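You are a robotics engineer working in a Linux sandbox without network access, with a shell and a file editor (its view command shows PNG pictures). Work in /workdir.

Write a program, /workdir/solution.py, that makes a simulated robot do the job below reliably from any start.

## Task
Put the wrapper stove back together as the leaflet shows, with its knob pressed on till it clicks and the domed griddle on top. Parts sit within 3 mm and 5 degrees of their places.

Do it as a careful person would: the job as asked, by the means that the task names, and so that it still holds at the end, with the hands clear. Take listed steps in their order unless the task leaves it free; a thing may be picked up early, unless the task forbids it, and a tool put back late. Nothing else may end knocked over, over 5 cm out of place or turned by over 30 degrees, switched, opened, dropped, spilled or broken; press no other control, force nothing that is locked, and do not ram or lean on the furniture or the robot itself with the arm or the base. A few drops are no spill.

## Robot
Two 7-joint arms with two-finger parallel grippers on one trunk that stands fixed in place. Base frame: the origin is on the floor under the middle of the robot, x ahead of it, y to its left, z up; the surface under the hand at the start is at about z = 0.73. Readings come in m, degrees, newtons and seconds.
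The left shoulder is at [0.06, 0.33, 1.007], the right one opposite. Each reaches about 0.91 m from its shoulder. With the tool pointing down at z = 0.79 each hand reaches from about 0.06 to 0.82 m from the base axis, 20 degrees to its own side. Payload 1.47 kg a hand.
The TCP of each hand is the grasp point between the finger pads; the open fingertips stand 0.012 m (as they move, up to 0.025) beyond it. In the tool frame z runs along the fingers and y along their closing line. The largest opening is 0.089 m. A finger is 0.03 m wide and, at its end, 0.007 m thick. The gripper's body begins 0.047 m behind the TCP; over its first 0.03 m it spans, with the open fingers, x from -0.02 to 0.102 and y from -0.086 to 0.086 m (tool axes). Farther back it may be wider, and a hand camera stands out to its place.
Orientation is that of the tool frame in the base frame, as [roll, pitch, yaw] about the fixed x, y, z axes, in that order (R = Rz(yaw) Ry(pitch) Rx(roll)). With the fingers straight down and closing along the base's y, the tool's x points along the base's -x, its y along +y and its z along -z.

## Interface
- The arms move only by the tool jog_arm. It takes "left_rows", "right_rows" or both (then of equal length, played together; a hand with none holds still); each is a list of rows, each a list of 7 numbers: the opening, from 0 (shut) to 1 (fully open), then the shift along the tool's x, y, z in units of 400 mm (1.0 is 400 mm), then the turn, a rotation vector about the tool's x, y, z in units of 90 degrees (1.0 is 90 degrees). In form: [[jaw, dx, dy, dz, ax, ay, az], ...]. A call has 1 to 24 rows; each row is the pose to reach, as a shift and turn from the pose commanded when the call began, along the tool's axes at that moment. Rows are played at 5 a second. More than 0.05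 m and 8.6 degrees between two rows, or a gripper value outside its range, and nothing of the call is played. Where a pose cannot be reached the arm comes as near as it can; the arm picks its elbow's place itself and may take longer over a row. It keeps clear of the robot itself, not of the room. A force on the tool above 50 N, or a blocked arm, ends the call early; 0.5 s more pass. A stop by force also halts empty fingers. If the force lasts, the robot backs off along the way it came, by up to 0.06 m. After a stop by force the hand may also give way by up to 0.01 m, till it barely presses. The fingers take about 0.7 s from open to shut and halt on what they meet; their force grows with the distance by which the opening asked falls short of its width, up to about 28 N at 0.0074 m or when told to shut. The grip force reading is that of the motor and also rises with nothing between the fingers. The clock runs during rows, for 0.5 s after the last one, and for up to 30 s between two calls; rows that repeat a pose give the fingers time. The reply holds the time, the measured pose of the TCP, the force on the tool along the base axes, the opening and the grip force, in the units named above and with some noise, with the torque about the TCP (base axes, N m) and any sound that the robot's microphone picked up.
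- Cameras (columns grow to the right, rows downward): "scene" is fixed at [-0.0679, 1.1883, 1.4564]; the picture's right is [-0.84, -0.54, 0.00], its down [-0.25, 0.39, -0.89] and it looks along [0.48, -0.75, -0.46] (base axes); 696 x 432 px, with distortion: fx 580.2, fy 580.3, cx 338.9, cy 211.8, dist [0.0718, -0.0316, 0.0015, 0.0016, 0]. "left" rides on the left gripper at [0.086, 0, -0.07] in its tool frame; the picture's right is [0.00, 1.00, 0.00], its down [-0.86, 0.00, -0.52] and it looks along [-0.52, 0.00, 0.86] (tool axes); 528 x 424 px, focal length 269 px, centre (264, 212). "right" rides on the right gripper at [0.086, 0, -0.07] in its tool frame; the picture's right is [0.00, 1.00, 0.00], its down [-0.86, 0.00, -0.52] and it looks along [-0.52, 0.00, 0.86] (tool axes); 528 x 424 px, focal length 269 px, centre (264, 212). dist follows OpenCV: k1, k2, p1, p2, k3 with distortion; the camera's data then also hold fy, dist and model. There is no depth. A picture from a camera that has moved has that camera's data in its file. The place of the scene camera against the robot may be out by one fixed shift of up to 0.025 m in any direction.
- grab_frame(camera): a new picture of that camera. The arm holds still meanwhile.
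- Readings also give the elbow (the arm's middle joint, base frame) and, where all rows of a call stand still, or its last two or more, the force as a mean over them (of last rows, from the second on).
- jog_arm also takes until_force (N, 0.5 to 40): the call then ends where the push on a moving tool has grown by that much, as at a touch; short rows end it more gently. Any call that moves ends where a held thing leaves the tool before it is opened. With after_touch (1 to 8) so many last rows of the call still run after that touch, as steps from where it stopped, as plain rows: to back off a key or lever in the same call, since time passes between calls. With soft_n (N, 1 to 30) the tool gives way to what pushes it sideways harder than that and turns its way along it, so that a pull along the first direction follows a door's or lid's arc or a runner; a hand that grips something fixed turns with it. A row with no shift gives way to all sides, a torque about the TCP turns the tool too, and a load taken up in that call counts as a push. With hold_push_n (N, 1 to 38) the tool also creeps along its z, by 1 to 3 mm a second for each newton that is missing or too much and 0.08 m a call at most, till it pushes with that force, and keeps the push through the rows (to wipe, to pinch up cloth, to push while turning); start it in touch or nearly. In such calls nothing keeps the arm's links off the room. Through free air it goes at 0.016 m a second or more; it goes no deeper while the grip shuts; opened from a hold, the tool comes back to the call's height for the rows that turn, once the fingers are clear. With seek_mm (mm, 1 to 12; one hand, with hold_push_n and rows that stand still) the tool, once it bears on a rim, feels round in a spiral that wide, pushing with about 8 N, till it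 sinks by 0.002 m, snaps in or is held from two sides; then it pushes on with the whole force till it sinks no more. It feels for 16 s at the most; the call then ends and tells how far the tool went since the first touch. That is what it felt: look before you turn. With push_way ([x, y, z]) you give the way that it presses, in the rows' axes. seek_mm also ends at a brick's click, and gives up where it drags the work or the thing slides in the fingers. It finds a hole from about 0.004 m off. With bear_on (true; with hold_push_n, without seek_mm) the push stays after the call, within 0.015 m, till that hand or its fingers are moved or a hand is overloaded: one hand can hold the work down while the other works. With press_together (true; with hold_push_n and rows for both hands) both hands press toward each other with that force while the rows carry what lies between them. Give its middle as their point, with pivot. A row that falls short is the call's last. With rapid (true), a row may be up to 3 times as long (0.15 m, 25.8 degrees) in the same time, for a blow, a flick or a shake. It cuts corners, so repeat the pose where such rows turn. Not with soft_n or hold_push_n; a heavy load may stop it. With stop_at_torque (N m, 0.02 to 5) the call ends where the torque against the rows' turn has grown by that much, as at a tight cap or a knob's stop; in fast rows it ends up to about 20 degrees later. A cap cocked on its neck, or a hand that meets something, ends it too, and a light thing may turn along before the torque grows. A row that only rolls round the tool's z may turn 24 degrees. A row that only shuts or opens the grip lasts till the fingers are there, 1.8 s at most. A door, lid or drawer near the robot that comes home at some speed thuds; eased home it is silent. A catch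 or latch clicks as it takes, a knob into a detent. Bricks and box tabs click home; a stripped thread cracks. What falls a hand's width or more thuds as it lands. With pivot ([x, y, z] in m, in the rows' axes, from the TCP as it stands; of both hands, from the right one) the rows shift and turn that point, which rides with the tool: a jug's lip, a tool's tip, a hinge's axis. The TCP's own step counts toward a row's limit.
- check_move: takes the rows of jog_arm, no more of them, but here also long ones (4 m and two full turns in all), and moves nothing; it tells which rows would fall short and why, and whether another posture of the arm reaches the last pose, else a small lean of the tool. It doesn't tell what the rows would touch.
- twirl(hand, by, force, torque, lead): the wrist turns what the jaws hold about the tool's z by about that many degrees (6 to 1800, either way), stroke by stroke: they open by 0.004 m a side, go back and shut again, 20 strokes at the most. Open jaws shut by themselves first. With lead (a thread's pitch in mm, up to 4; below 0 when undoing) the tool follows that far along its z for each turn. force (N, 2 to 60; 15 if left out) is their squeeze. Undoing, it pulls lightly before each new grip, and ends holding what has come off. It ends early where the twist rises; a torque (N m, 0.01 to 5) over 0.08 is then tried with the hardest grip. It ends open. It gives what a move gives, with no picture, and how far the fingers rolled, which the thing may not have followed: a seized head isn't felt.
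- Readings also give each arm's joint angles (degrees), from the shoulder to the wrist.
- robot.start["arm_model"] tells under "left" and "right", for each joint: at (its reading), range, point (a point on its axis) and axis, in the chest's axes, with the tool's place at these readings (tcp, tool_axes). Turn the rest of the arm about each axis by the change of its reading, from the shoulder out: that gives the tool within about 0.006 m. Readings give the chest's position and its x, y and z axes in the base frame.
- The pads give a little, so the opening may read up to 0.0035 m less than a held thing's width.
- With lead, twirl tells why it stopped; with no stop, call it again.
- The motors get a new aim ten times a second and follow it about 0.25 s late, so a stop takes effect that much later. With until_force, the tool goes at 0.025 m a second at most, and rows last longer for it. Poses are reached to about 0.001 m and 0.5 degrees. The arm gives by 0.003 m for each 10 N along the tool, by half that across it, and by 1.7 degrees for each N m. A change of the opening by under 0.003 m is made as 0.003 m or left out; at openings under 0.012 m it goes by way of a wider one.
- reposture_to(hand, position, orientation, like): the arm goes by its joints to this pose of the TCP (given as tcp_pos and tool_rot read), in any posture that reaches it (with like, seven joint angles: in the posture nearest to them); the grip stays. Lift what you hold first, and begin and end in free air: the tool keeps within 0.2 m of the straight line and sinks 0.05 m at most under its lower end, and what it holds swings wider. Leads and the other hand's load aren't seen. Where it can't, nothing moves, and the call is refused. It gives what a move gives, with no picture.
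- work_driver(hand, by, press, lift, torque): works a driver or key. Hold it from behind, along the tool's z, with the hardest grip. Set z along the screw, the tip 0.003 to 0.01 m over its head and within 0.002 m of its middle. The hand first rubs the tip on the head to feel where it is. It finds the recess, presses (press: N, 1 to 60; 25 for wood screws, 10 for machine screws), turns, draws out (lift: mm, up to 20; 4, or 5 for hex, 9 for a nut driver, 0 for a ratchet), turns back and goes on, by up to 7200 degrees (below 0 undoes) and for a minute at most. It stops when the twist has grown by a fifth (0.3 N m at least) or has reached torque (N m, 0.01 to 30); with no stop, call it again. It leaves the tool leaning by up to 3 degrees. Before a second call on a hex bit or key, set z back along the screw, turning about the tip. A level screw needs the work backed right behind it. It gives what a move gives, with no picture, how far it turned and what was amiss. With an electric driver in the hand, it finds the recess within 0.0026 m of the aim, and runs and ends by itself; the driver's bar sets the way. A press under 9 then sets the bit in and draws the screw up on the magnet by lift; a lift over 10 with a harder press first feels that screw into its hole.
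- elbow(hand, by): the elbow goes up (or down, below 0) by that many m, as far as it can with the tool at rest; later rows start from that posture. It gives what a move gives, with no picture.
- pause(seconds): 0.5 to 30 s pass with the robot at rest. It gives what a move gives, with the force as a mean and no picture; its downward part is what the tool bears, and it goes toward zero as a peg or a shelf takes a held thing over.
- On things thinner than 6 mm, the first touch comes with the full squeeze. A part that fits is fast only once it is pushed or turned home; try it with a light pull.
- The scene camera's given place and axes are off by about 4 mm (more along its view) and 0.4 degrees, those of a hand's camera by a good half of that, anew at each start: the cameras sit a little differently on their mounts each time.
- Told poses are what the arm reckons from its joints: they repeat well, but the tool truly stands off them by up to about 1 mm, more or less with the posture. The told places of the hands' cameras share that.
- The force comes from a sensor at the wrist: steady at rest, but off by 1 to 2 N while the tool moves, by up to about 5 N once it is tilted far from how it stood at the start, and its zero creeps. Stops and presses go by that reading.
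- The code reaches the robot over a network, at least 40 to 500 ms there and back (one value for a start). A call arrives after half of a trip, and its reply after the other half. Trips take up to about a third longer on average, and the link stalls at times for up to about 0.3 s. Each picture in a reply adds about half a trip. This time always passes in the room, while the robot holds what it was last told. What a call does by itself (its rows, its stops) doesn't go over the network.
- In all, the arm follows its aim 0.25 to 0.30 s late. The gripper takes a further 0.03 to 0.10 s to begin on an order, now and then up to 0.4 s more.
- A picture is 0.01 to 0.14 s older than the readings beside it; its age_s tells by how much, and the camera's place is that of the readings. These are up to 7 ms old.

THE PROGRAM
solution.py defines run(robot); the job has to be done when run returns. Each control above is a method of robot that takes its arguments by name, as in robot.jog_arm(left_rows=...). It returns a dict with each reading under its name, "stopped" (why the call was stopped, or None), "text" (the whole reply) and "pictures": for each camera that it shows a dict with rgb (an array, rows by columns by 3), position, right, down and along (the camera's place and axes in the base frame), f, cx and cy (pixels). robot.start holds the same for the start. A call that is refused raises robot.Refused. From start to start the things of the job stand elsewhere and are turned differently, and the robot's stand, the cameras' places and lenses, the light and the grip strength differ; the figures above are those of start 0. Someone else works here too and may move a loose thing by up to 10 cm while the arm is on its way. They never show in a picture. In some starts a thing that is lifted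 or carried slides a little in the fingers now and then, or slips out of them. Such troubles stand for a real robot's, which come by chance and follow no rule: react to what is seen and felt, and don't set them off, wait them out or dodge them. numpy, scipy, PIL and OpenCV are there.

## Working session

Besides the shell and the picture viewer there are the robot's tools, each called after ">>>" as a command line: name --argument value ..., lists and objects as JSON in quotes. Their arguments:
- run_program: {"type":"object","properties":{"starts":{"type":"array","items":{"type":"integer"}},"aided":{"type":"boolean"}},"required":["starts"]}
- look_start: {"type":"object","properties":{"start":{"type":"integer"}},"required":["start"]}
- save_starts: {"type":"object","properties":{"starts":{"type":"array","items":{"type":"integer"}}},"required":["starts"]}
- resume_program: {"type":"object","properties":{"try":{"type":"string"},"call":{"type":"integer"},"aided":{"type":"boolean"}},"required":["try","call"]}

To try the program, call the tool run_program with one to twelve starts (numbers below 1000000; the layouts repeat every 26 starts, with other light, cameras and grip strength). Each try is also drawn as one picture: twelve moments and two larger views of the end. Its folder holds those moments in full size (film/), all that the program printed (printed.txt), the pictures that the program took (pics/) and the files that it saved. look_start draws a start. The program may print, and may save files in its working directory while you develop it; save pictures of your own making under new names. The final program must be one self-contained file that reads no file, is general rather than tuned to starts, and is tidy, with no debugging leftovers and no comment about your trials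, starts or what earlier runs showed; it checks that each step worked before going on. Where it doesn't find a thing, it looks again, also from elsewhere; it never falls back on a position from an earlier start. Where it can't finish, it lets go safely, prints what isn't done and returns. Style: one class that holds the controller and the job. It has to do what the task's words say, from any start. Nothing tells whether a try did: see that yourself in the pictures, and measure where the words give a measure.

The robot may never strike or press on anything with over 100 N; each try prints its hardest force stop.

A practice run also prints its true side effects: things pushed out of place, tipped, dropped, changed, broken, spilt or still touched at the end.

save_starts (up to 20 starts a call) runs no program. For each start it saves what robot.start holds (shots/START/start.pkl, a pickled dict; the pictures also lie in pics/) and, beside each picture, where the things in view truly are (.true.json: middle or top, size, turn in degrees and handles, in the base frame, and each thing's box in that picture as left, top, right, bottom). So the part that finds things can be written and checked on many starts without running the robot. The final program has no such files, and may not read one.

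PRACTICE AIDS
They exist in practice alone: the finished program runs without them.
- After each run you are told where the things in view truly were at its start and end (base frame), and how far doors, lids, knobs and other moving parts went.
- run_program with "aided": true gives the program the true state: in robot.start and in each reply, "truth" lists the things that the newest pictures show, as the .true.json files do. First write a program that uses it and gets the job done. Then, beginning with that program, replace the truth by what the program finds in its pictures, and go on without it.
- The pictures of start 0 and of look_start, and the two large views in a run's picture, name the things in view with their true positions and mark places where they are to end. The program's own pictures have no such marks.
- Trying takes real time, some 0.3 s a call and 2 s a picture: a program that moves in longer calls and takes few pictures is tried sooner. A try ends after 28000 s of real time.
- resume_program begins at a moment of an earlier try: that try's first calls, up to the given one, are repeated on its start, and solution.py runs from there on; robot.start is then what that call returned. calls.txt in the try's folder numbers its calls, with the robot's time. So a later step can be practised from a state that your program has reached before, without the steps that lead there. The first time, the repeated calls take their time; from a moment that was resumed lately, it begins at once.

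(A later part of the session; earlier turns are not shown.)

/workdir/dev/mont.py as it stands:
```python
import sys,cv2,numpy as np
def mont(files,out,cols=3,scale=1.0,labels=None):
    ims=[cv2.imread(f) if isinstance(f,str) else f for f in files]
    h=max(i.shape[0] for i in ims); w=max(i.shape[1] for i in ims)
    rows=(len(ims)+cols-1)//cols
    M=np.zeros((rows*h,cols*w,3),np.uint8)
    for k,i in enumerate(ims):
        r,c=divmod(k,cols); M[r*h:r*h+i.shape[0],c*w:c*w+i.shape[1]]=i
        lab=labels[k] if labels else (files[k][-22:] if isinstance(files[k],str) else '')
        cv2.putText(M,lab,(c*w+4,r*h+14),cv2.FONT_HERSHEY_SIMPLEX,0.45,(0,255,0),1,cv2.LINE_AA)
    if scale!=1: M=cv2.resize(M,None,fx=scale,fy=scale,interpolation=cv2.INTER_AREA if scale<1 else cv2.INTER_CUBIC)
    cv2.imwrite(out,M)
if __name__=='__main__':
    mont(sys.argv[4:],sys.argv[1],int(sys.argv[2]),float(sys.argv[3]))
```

>>> run_program --starts '[17]' --aided true

```text
start 17: the program ran to its end; ended at 342 s after 170 calls; force stops 0; side effects: none; picture: runs/006_start17/film.png
truly, at the start (base frame, m): drip dish middle [0.425, 0.247, 0.746], turned -2.0 degrees; burner head middle [0.399, -0.141, 0.761], turned -169.0 degrees; brass flame ring middle [0.552, -0.237, 0.743], turned 13.0 degrees; burner cap middle [0.655, -0.245, 0.746], turned -156.0 degrees; red wind guard middle [0.456, 0.405, 0.756], turned 86.0 degrees; pan support middle [0.629, 0.243, 0.777], turned -92.0 degrees; domed wrapper griddle middle [0.577, -0.456, 0.752], turned -69.0 degrees; gas knob middle [0.368, -0.336, 0.746], turned 151.0 degrees; stove body middle [0.578, -0.013, 0.788], turned -90.0 degrees; white prep board middle [0.545, -0.013, 0.734], turned -90.0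 degrees
truly, at the end (base frame, m): drip dish middle [0.425, 0.247, 0.746], turned -2.0 degrees; burner head middle [0.399, -0.141, 0.761], turned -169.0 degrees; brass flame ring middle [0.552, -0.237, 0.743], turned 13.0 degrees; burner cap middle [0.655, -0.245, 0.746], turned -156.0 degrees; red wind guard middle [0.456, 0.405, 0.756], turned 86.0 degrees; pan support middle [0.629, 0.243, 0.777], turned -92.0 degrees; domed wrapper griddle middle [0.577, -0.456, 0.752], turned -69.0 degrees; gas knob middle [0.368, -0.336, 0.746], turned 151.0 degrees; stove body middle [0.578, -0.013, 0.788], turned -90.0 degrees; white prep board middle [0.545, -0.013, 0.734], turned -90.0 degrees
 [-0.3, -0.5, 0.2]
dish3 go  t 282.2 err [ 0.1  0.1 -0.1] [-0.13  0.03  0.07] q [3.2, -18.8, -3.6, 160.4, 31.7, 32.3, -86.3] ik [ -0. -19.   0. 160.  33.  33. -88.] 0.408 F [-0.4, -0.7, 0.3]
guard0 hop t 287.3 err [0.3 0.4 0.4] [-0.16 -0.09 -0.03] q [-12.8, 14.4, -3.1, 103.3, 5.7, 81.8, -167.8] ik [ -16.   14.    0.  103.    5.   82. -167.] 0.152 F [-0.2, -0.6, 0.0]
guard0 go  t 289.1 err [ 0.4  0.4 -0.5] [-0.16 -0.09  0.07] q [-16.0, 19.9, 0.6, 109.5, 5.2, 70.1, -168.0] ik [ -15.   20.    0.  109.    5.   70. -168.] 0.175 F [-0.2, -0.6, 0.1]
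guard1 hop t 293.4 err [ 0.4 -0.3 -0.2] [ 0.21  0.   -0.02] q [-6.2, -27.8, -1.0, 158.0, -21.7, 28.1, -140.0] ik [  -7.  -28.    0.  158.  -21.   28. -141.] 0.396 F [0.3, -0.3, 0.6]
guard1 go  t 295.2 err [-0.  -0.1 -0.1] [0. 0. 0.] q [-17.7, -13.9, 5.9, 161.8, -37.3, 10.3, -126.1] ik [ -14.  -13.    0.  160.  -36.   11. -130.] 0.406 F [-0.1, -0.8, 0.7]
guard2 hop t 303.1 err [ 0.6  0.3 -0.5] [ 0.09  0.05 -0.  ] q [-24.6, -12.7, 3.0, 138.9, 25.6, 53.6, 83.1] ik [-21. -13.   0. 139.  25.  53.  84.] 0.302 F [-0.4, -0.1, 0.5]
guard2 go  t 304.9 err [-0.2 -0.8 -0.1] [ 0.09  0.05 -0.1 ] q [-22.9, -3.9, 3.2, 144.1, 31.4, 40.6, 75.9] ik [-20.  -4.   0. 144.  31.  40.  76.] 0.327 F [-0.8, -0.6, 0.8]
 t 319.6 err [ 0.1 -0.2 -0.4] [-0.13 -0.22  0.09] q [51.9, -32.9, -0.7, 146.2, 20.6, 18.1, 154.2] ik [ 53. -33.   0. 145.  17.  18. 160.] 0.333 F [0.0, 0.1, -0.3]
 t 321.6 err [ 0.   0.3 -0.4] [-0.1 -0.1 -0.1] q [28.6, -13.5, 2.8, 130.7, 0.8, 62.6, -149.1] ik [  32.  -13.    0.  131.    0.   63. -148.] 0.264 F [0.0, -0.4, 0.7]
0.0889 0.0 [0.4, 0.1203, 0.9696] [-179.9, 0.1, 179.9]
 t 326.4 err [-0.1  0.1 -0.3] [-0.01 -0.22 -0.2 ] q [22.4, -13.6, 8.7, 130.7, 2.2, 62.6, -90.3] ik [ 32. -13.   0. 131.  -0.  63. -88.] 0.264 F [-0.1, -0.5, 0.6]
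0.0889 0.1 [0.3999, 0.1201, 0.9697] [-179.8, 0.1, -120.2]
 t 330.3 err [-0.1  0.1 -0.2] [-0.01 -0.22 -0.2 ] q [22.4, -13.6, 8.7, 130.7, 2.2, 62.6, -90.3] ik [ 32. -14.   0. 131.  -0.  63. -88.] 0.264 F [-0.2, -0.6, 0.6]
0.0396 0.1 [0.3999, 0.1201, 0.9698] [-179.8, 0.1, -120.2]
 t 334.2 err [-0.1  0.1 -0.3] [-0.01 -0.22 -0.2 ] q [22.4, -13.6, 8.7, 130.7, 2.2, 62.6, -90.3] ik [ 32. -13.   0. 131.  -0.  63. -88.] 0.264 F [-0.3, -0.6, 0.5]
0.0 22.7 [0.3999, 0.1201, 0.9697] [-179.8, 0.1, -120.2]
 t 340.0 err [-0.2  0.  -0.2] [ 0. -0. -0.] q [12.9, -14.0, 17.6, 130.5, 4.7, 63.0, -2.2] ik [ 32. -13.   0. 131.  -0.  63.   2.] 0.263 F [-0.3, -0.4, 0.5]
0.04 0.0 [0.3998, 0.12, 0.9698] [-180.0, 0.0, -30.0]
```

```bash
cd /workdir; R=runs/006_start17; grep -vE "^(dish|guard|sup|stoveL|knob|ring)" $R/printed.txt | cut -c1-175 | head -48 | sed 's/  */ /g'; python3 dev/mont.py /tmp/a.png 3 1.2 $R/v_hand{0,1,2,3,4}.png $R/v_side0.png $R/v_head{0,1,2}.png
```

```text
 t 2.1 err [-0.6 -0.1 -0.1] [-0. -0. -0.2] q [-18.2, -38.7, -0.2, 145.0, -0.1, 73.7, -138.5] ik [ -18. -39. 0. 145. 0. 74. -139.] 0.331 F [0.3, -0.2, 0.0]
skip stoveR 0 (array([ 26.80849416, 62.15268024, 0. , 23.11041033, 7.05242882, 108.05793796, -151.78667861]), np.float64(-0.0049078783846890905))
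stoveR1 hop t 4.7 err [ 0.2 0.2 -0. ] [-0.1 0.39 0. ] q [24.1, 19.3, -0.6, 97.3, 16.3, 58.8, -74.3] ik [ 24. 19. 0. 97. 16. 59. -74.] 0.131 F [0.0, 0.0, -0.4]
stoveR1 go t 6.3 err [ 0.1 0.3 -0. ] [-0.1 0.19 0.05] q [24.1, 19.2, -0.6, 97.5, 16.4, 58.5, -74.5] ik [ 24. 19. 0. 98. 16. 58. -74.] 0.132 F [0.2, 0.2, -0.1]
stoveR2 hop t 10.1 err [-0.3 -0. 0.3] [-0.31 -0.01 0.12] q [34.6, 11.0, -1.3, 114.3, -5.3, 40.4, 16.8] ik [ 33. 11. 0. 114. -6. 40. 17.] 0.194 F [0.1, -0.1, 0.0]
stoveR2 go t 11.7 err [-0.3 0.3 0.6] [-0.31 -0.01 0.22] q [34.5, 11.1, -1.3, 114.3, -5.3, 40.2, 16.7] ik [ 33. 11. 0. 114. -6. 40. 17.] 0.194 F [0.2, -0.2, 0.0]
stoveR3 hop t 15.6 err [-0.3 -0.1 0.3] [-0.1 -0.02 -0.2 ] q [37.7, 34.5, -0.9, 71.1, -8.6, 79.2, 119.0] ik [ 37. 35. 0. 71. -9. 79. 119.] 0.056 F [-0.2, -0.2, -0.1]
stoveR3 go t 17.1 err [-0.1 0.2 -0.2] [-0. 0. -0.1] q [37.7, 34.6, -0.9, 71.1, -8.6, 79.1, 119.0] ik [ 37. 35. 0. 71. -9. 79. 119.] 0.056 F [-0.1, 0.1, -0.1]
skip burner 0 (array([ 28.47129906, 64.04010272, 0. , 23.11041033, 2.37536586, 102.56922031, -166.20885575]), np.float64(-0.012499771250775837))
burner1 hop t 23.9 err [-0.1 0. 0.4] [ 0.27 -0.1 -0.07] q [29.9, 19.8, 3.5, 105.0, -24.9, 36.2, -129.1] ik [ 33. 20. 0. 105. -23. 36. -130.] 0.159 F [0.1, 0.1, -
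burner1 go t 25.7 err [-0. -0.1 0. ] [ 0.09 0.1 -0.06] q [32.7, 25.6, -0.5, 107.8, -28.1, 28.1, -124.9] ik [ 32. 26. 0. 108. -28. 28. -125.] 0.168 F [0.3, -0.3,
burner2 hop t 34.2 err [-0.4 0.3 0. ] [-0.06 -0.17 0.02] q [27.5, 21.0, -1.0, 102.3, 26.7, 40.9, 118.7] ik [ 27. 21. 0. 102. 26. 41. 119.] 0.149 F [0.0, -0.2, 0.0]
burner2 go t 36.0 err [-0.6 -0. -0.2] [-0.06 -0.17 0.02] q [26.6, 26.5, 1.0, 105.3, 30.7, 32.9, 113.5] ik [ 27. 27. 0. 105. 31. 33. 113.] 0.159 F [-0.1, 0.0, 0.0]
burner3 hop t 43.2 err [ 0. -0. 0.1] [ 0.06 0.13 -0.22] q [29.8, 34.1, 3.6, 75.7, -12.2, 72.9, -73.1] ik [ 32. 34. 0. 76. -10. 73. -74.] 0.067 F [-0.1, 0.0, -0.1]
burner3 go t 45.0 err [ 0.1 -0. 0.2] [ 0.06 0.13 -0.22] q [31.3, 37.1, 1.1, 81.6, -11.5, 64.0, -72.3] ik [ 32. 37. 0. 82. -11. 64. -73.] 0.083 F [0.1, -0.1, 0.1]
burner4 hop t 49.9 err [-0.7 -0.1 0.5] [ 0.1 -0.17 0.1 ] q [32.4, 9.2, -1.9, 119.2, 0.3, 31.4, 0.2] ik [ 31. 9. 0. 119. -0. 31. 1.] 0.214 F [0.5, -0.1, 0.1]
burner4 go t 51.6 err [-0.1 -0.3 -0.3] [ 0.1 -0.17 0. ] q [31.9, 15.8, -1.5, 122.6, 0.7, 21.4, 0.0] ik [ 30. 16. 0. 123. -0. 21. 1.] 0.228 F [0.2, 0.1, 0.2]
spindle0 hop t 58.2 err [ 0.6 -0.1 0.5] [0.2 0. 0.07] q [22.2, 24.7, 2.6, 88.8, 3.3, 75.5, -156.6] ik [ 24. 25. 0. 89. 4. 76. -157.] 0.103 F [0.1, 0.2, 0.0]
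spindle0 go t 60.0 err [-0. 0.2 -0.4] [0.1 0. 0.08] q [21.8, 28.3, 3.1, 94.5, 3.1, 66.3, -156.8] ik [ 24. 28. 0. 94. 5. 66. -158.] 0.121 F [-0.1, -0.2, -0.1
spindle1 hop t 68.1 err [ 0.2 -0.2 -0.3] [ 0.1 -0. 0. ] q [27.7, 4.7, -4.6, 123.1, 39.8, 46.8, 86.7] ik [ 23. 5. 0. 123. 39. 47. 87.] 0.231 F [0.1, 0.2, 0.2]
spindle1 go t 69.9 err [ 0. 0. -0.4] [0.1 0. 0.1] q [22.9, 11.4, 1.5, 125.7, 45.8, 39.1, 78.8] ik [ 24. 11. 0. 126. 46. 39. 79.] 0.242 F [0.2, 0.1, -0.3]
spindle2 hop t 77.2 err [-0.2 0.3 -0.6] [-0.26 -0. -0.15] q [21.7, 0.8, 7.8, 131.7, -36.1, 25.3, -120.5] ik [ 30. 1. 0. 132. -36. 25. -120.] 0.269 F [0.2, 0.0, 0
spindle2 go t 79.0 err [-0.4 0.3 -0.5] [-0.17 0.1 -0.2 ] q [29.4, 8.9, -2.0, 132.8, -49.9, 17.3, -107.0] ik [ 27. 9. 0. 133. -50. 18. -107.] 0.273 F [0.2, -0.1,
spindle3 hop t 84.0 err [-0.3 0.3 0.2] [ 0.14 0.04 -0.08] q [23.3, -6.1, -0.5, 132.5, 8.5, 46.0, -42.6] ik [ 23. -6. 0. 133. 9. 46. -43.] 0.272 F [-0.1, -0.1, -0.1]
spindle3 go t 85.8 err [-0.1 0.2 0.1] [0.14 0.04 0.22] q [23.5, 0.5, -0.2, 137.1, 10.7, 34.9, -45.2] ik [ 23. 0. 0. 137. 11. 35. -45.] 0.294 F [0.2, -0.1, 0.2]
side0 hop t 91.5 err [ 0. -0.5 -0.1] [0.04 0.23 0.11] q [16.1, -17.7, 1.4, 152.4, 75.9, 26.9, 77.4] ik [ 18. -18. 0. 152. 75. 27. 78.] 0.368 F [0.1, -0.1, 0.0]
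side0 go t 93.1 err [ 0.1 -0.1 -0.6] [-0.04 0.12 0.27] q [17.4, -13.1, 0.7, 152.0, 84.6, 25.6, 67.9] ik [ 18. -13. 0. 152. 85. 25. 68.] 0.366 F [0.1, 0.1, 0.2]
head0 hop t 100.8 err [ 0.1 0.1 -0.4] [ 0.09 0. -0.03] q [19.9, 10.3, 2.0, 108.9, 7.2, 79.4, -160.5] ik [ 22. 10. 0. 109. 8. 79. -161.] 0.173 F [0.0, 0.3, 0.0]
head0 go t 102.8 err [0.2 0.1 0.2] [ 0.09 -0. -0.13] q [19.6, 17.6, 2.7, 115.7, 7.4, 65.5, -161.9] ik [ 22. 18. 0. 116. 8. 66. -162.] 0.2 F [0.3, 0.1, -0.1]
head1 hop t 107.4 err [-0.3 0.3 0.5] [ 0.08 0.1 -0.04] q [32.7, -27.4, -0.2, 159.5, -47.2, 24.8, -107.9] ik [ 32. -27. 0. 159. -47. 25. -108.] 0.404 F [0.3, 0.0, 
head1 go t 109.4 err [-0.4 0.2 0.3] [-0.16 -0.1 -0.01] q [16.7, -9.0, 11.0, 156.7, -87.7, 14.1, -68.4] ik [ 28. -9. 0. 156. -88. 16. -69.] 0.388 F [0.0, -0.1, 0.0]
head2 hop t 116.9 err [ 0.6 -0.4 -0.3] [0.01 0.08 0.06] q [15.5, -21.2, 1.6, 151.3, 48.7, 43.8, 82.6] ik [ 17. -21. 0. 151. 48. 43. 83.] 0.363 F [-0.1, -0.1, 0.0]
head2 go t 118.9 err [-0.2 -0.4 -0.7] [-0.08 0.1 0.16] q [19.8, -6.4, 0.6, 153.2, 67.3, 32.5, 61.9] ik [ 20. -6. 0. 153. 67. 32. 62.] 0.372 F [0.1, 0.1, -0.2]
head3 hop t 125.1 err [0.1 0.1 0.1] [ 0.22 -0.02 0.14] q [33.7, -7.9, 5.2, 133.0, -25.2, 65.4, -58.6] ik [ 39. -8. 0. 133. -26. 66. -58.] 0.274 F [0.5, 0.1, -0.5]
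head3 go t 127.1 err [ 0. -0.6 0. ] [ 0.22 -0.02 0.04] q [32.4, 2.4, 5.0, 138.7, -31.2, 51.2, -50.1] ik [ 37. 2. 0. 139. -31. 51. -50.] 0.301 F [0.2, 0.1, 0.6]
skip ring 0 (array([ 8.38661295, 35.97749009, 0. , 70.95529026, 2.86293066, 92.86648091, -171.96930584]), np.float64(0.05580161477914125))
grid0 hop t 169.4 err [ 0.3 -0.2 -0.1] [0.13 0.04 0.17] q [-17.9, 44.2, 1.5, 57.5, 3.5, 97.9, -167.0] ik [ -17. 44. 0. 58. 4. 98. -167.] 0.029 F [0.0, 0.0, -0.1]
grid0 go t 171.0 err [-0.6 -0.1 -0.3] [0.05 0.09 0.2 ] q [-18.0, 44.0, 1.6, 61.6, 3.4, 94.0, -167.2] ik [ -17. 44. 0. 62. 4. 94. -168.] 0.036 F [0.1, 0.0, 0.1]
grid1 hop t 175.9 err [-0.4 0.2 0.4] [-0.07 0.04 -0.15] q [-11.5, -7.8, -0.2, 142.9, -29.9, 18.6, -135.4] ik [ -12. -8. 0. 143. -30. 19. -136.] 0.321 F [0.0, -0.2,
grid1 go t 177.8 err [-0. 0.4 0.4] [-0.02 0.13 -0.15] q [-15.3, 2.8, -0.3, 142.8, -53.6, 9.0, -114.1] ik [ -17. 4. 0. 138. -38. 10. -131.] 0.3 F [0.0, 0.3, 0.2]
grid2 hop t 182.2 err [-0.5 -0.1 -0.5] [ 0.2 0.03 -0.1 ] q [-1.3, 8.2, 0.1, 116.6, -30.5, 54.2, -83.2] ik [ -1. 8. 0. 117. -30. 54. -83.] 0.203 F [-0.4, 0.4, -0.2]
grid2 go t 184.0 err [-0.4 -0.2 -0.2] [ 0.21 -0.05 -0.06] q [-1.4, 14.2, -0.8, 120.1, -34.7, 45.7, -77.5] ik [ -2. 14. 0. 120. -35. 46. -77.] 0.218 F [0.3, 0.0, 0.1]
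grid3 hop t 188.5 err [-0.5 -0.7 -0.4] [-0.13 0.06 0.02] q [-9.8, 23.2, -1.0, 91.3, -5.1, 74.2, -29.0] ik [-11. 23. 0. 91. -5. 74. -29.] 0.111 F [0.3, 0.1, -0.1]
grid3 go t 190.3 err [-0.7 -0.2 -0.4] [-0.22 0.03 0.23] q [-9.8, 25.4, -1.0, 95.3, -5.3, 67.9, -28.6] ik [-11. 25. 0. 95. -6. 68. -28.] 0.124 F [0.1, 0.0, 0.0]
skip stoveL 0 (array([ 28.67680965, 62.49425495, 0. , 23.11041033, 7.48199008, 107.48349612, -149.89205442]), np.float64(-0.01638739381415144))
skip sup 0 (array([ 4.91594088, 63.90852578, 0. , 23.11041033, 5.45882496, 112.2666734 , -163.8730654 ]), np.float64(-0.010878130434816446))
 t 319.6 err [ 0.1 -0.2 -0.4] [-0.13 -0.22 0.09] q [51.9, -32.9, -0.7, 146.2, 20.6, 18.1, 154.2] ik [ 53. -33. 0. 145. 17. 18. 160.] 0.333 F [0.0, 0.1, -0.3]
 t 321.6 err [ 0. 0.3 -0.4] [-0.1 -0.1 -0.1] q [28.6, -13.5, 2.8, 130.7, 0.8, 62.6, -149.1] ik [ 32. -13. 0. 131. 0. 63. -148.] 0.264 F [0.0, -0.4, 0.7]
```

View /tmp/a.png

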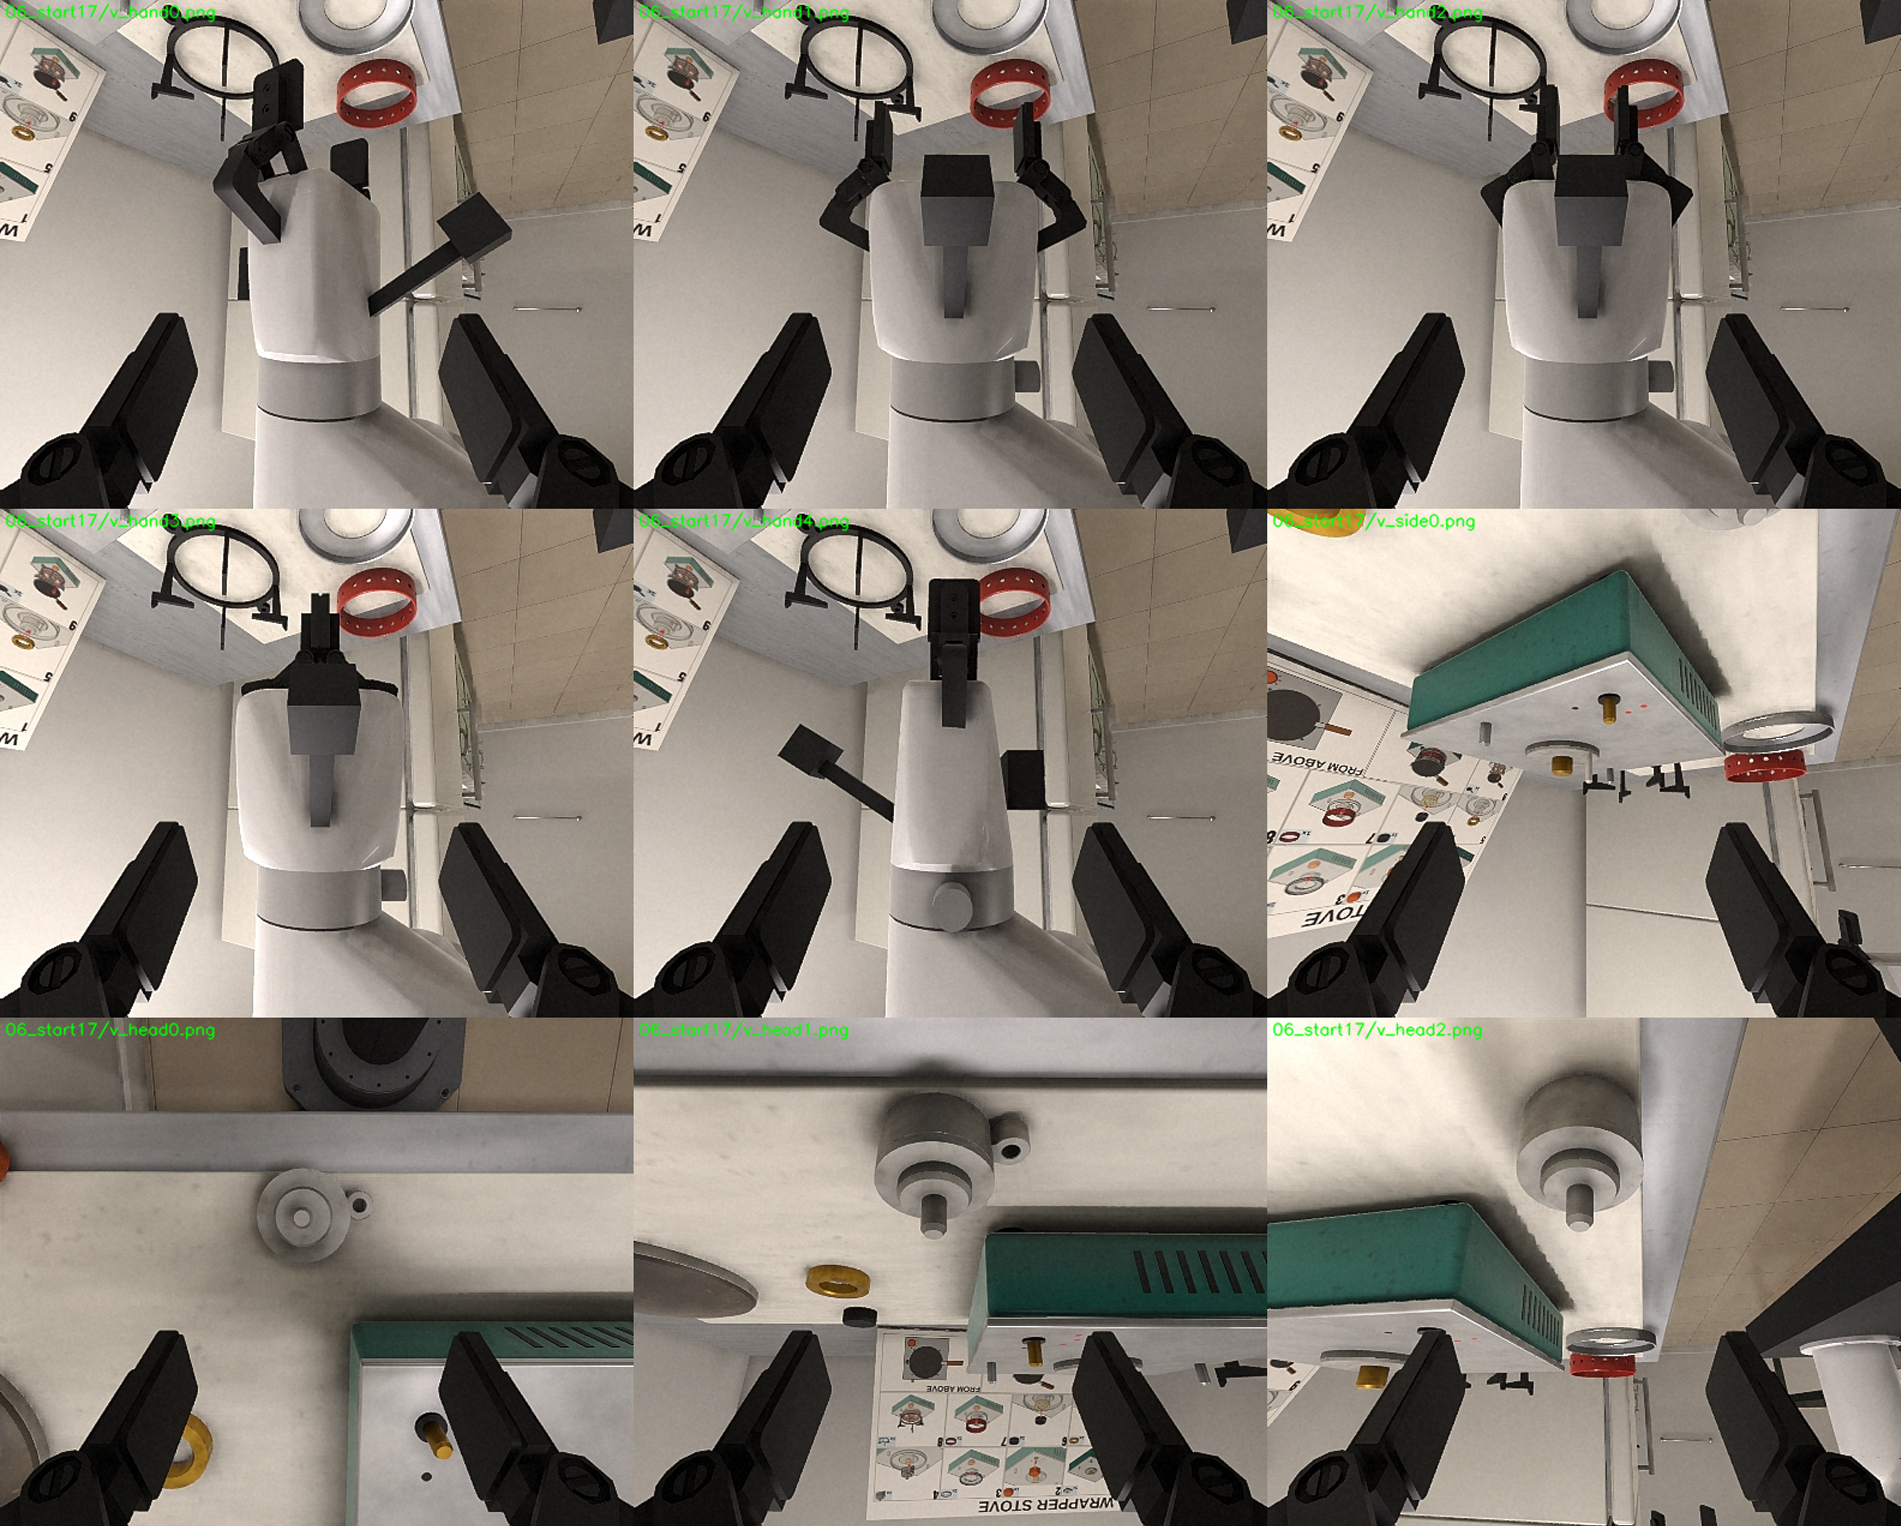

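```bash
cd /workdir; cat > dev/ph.py <<'E'
import numpy as np, cv2, pickle, glob
from mont import mont
np.set_printoptions(precision=4,suppress=True,linewidth=180)
def load(run,n): return pickle.load(open(glob.glob(f'runs/{run}*/v_{n}.pkl')[0],'rb'))['pic']
def proj(p,X):
    d=np.asarray(X)-p['position']; z=d@p['along']
    return np.stack([d@p['right']/z*p['f']+p['cx']-.5,d@p['down']/z*p['f']+p['cy']-.5],-1)
def ray(p,uv):
    d=p['along']+p['right']*(uv[0]+.5-p['cx'])/p['f']+p['down']*(uv[1]+.5-p['cy'])/p['f']; return d/np.linalg.norm(d)
def ortho(p,o,u,v,hu,hv,res,grid=0.01):
    a,b=np.meshgrid(np.arange(-hu,hu,res),np.arange(-hv,hv,res))
    uv=proj(p,np.asarray(o)+a[...,None]*np.asarray(u,float)+b[...,None]*np.asarray(v,float)).astype('f4')
    im=cv2.remap(p['rgb'][:,:,::-1].copy(),uv[...,0],uv[...,1],cv2.INTER_CUBIC)
    im=(255*(im/255.)**0.75).astype('u1')
    if grid:
        for i in range(-int(hu/grid),int(hu/grid)+1):
            for j in range(-int(hv/grid),int(hv/grid)+1):
                c=(int(round((i*grid+hu)/res)),int(round((j*grid+hv)/res)))
                big=i%5==0 and j%5==0
                cv2.circle(im,c,3 if (i==0 and j==0) else 2 if big else 1,(255,0,0) if not big else (0,0,255),-1)
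    return im
def side(p,c,hu,hv,res):
    d=np.asarray(c)-p['position']; u=np.array([d[1],-d[0],0]); u/=np.linalg.norm(u)
    return ortho(p,c,u,[0,0,-1],hu,hv,res)
def tri(ps,uvs):
    A=np.zeros((3,3));b=np.zeros(3)
    for p,uv in zip(ps,uvs):
        d=ray(p,uv);M=np.eye(3)-np.outer(d,d);A+=M;b+=M@p['position']
    return np.linalg.solve(A,b)
E
cat > /tmp/m1.py <<'E'
import sys; sys.path.insert(0,'dev')
from ph import *
ps=[load('006',n) for n in 'spindle0 spindle1 spindle2 spindle3 stoveR1 stoveR2 stoveR3'.split()]
uv=[]
for p in ps:
    im=p['rgb'].astype(float); m=((im[...,0]-im[...,1]>45)&(np.abs(im[...,1]-im[...,2])<25)).astype('u1')
    n,l,st,c=cv2.connectedComponentsWithStats(m)
    e=proj(p,[0.495,-0.06,0.80]); c=c[1:]; k=np.argsort(np.linalg.norm(c-e,axis=1))[:3]; uv.append(c[k].mean(0))
X=tri(ps,uv); print(X,[ (proj(p,X)-u).round(1) for p,u in zip(ps,uv)])
z=X[2]
ims=[ortho(load('006','stoveR1'),[0.57,-0.013,z],[0,-1,0],[-1,0,0],.125,.125,.0004),ortho(load('006','spindle0'),[0.49,-0.093,z],[0,-1,0],[-1,0,0],.05,.05,.00016),side(load('006','spindle1'),[0.49,-0.093,z],.04,.04,.000128),
 side(load('006','burner2'),[0.6,-0.013,z],.05,.05,.00016),side(load('006','head1'),[0.3978,-0.1484,.738],.06,.06,.000192),ortho(load('006','head0'),[0.3978,-0.1484,.76],[0,-1,0],[-1,0,0],.05,.05,.00016)]
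mont(ims,'/tmp/a.png',3)
E
python3 /tmp/m1.py
```

```text
[ 0.4898 -0.0681  0.8042] [array([-1.3, -0.7]), array([-1.1,  0.3]), array([-3.1,  1.8]), array([-2.4, -0.3]), array([-0.5, -0. ]), array([-0.8, -0.3]), array([-0.9, -0. ])]
```

View /tmp/a.png

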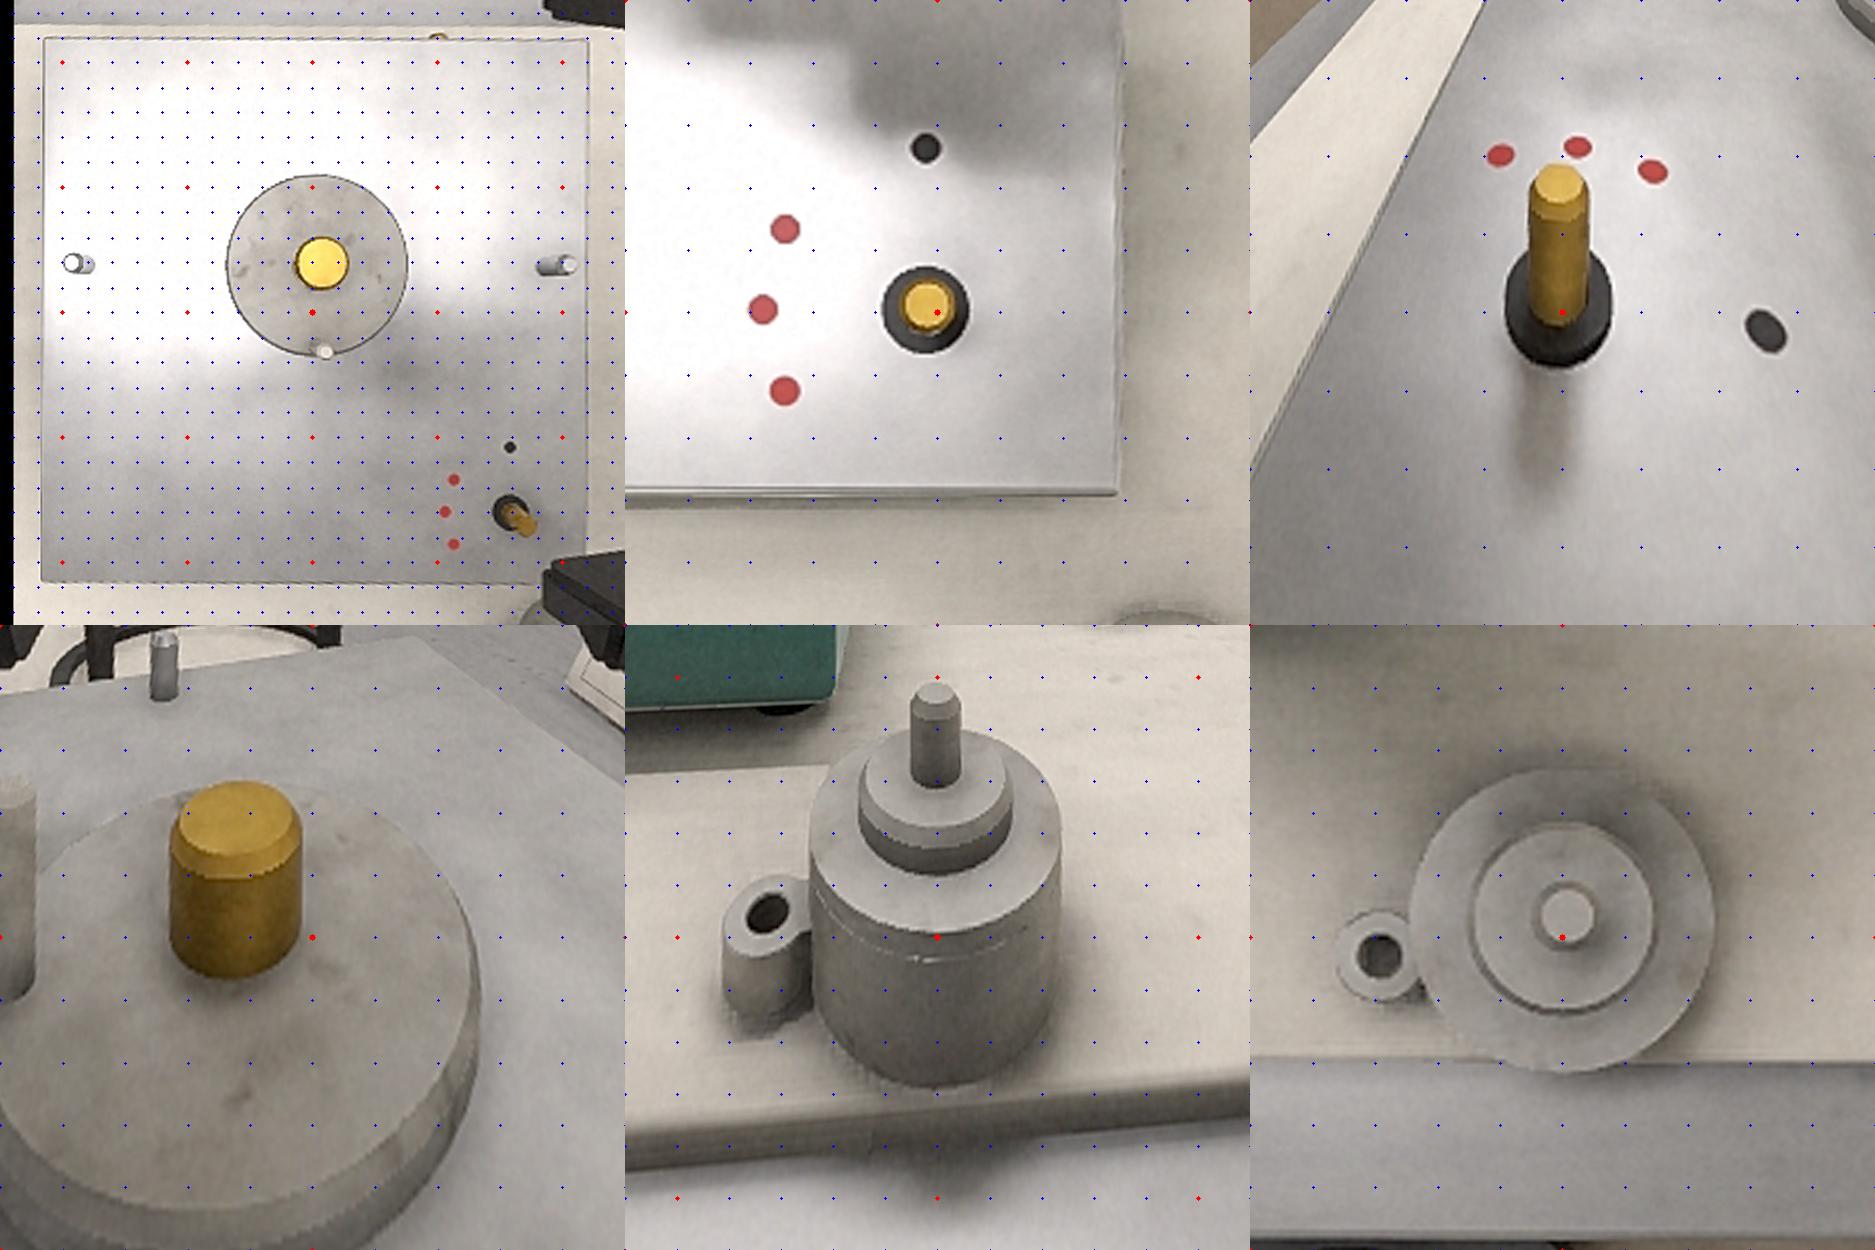

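```bash
cd /workdir; cat > /tmp/m2.py <<'E'
import sys; sys.path.insert(0,'dev')
from ph import *
c=np.array([0.629,0.243,0.738])
def rad(a): a=np.radians(a); return np.array([np.cos(a),np.sin(a),0])
g=np.array([0.577,-0.456,0.738])-0.0525*rad(-69)
ims=[ortho(load('006','sup3'),c+[0,0,0.01],rad(-92),rad(178),.11,.11,.000352),
 ortho(load('006','sup1'),c+0.065*rad(133)+[0,0,.04],rad(133),[0,0,-1],.05,.05,.00016),
 ortho(load('006','sup2'),c+0.065*rad(43)+[0,0,.04],rad(43),[0,0,-1],.05,.05,.00016),
 ortho(load('006','grid0'),g+0.05*rad(-69)+[0,0,.02],rad(-69),rad(-159),.15,.15,.00048),
 ortho(load('006','grid1'),g+0.12*rad(-69),rad(-69),[0,0,-1],.08,.08,.000256),
 side(load('006','dish1'),[0.425,0.247,.738],.08,.08,.000256)]
mont(ims,'/tmp/a.png',3)
E
python3 /tmp/m2.py
```

```text
(no output)
```

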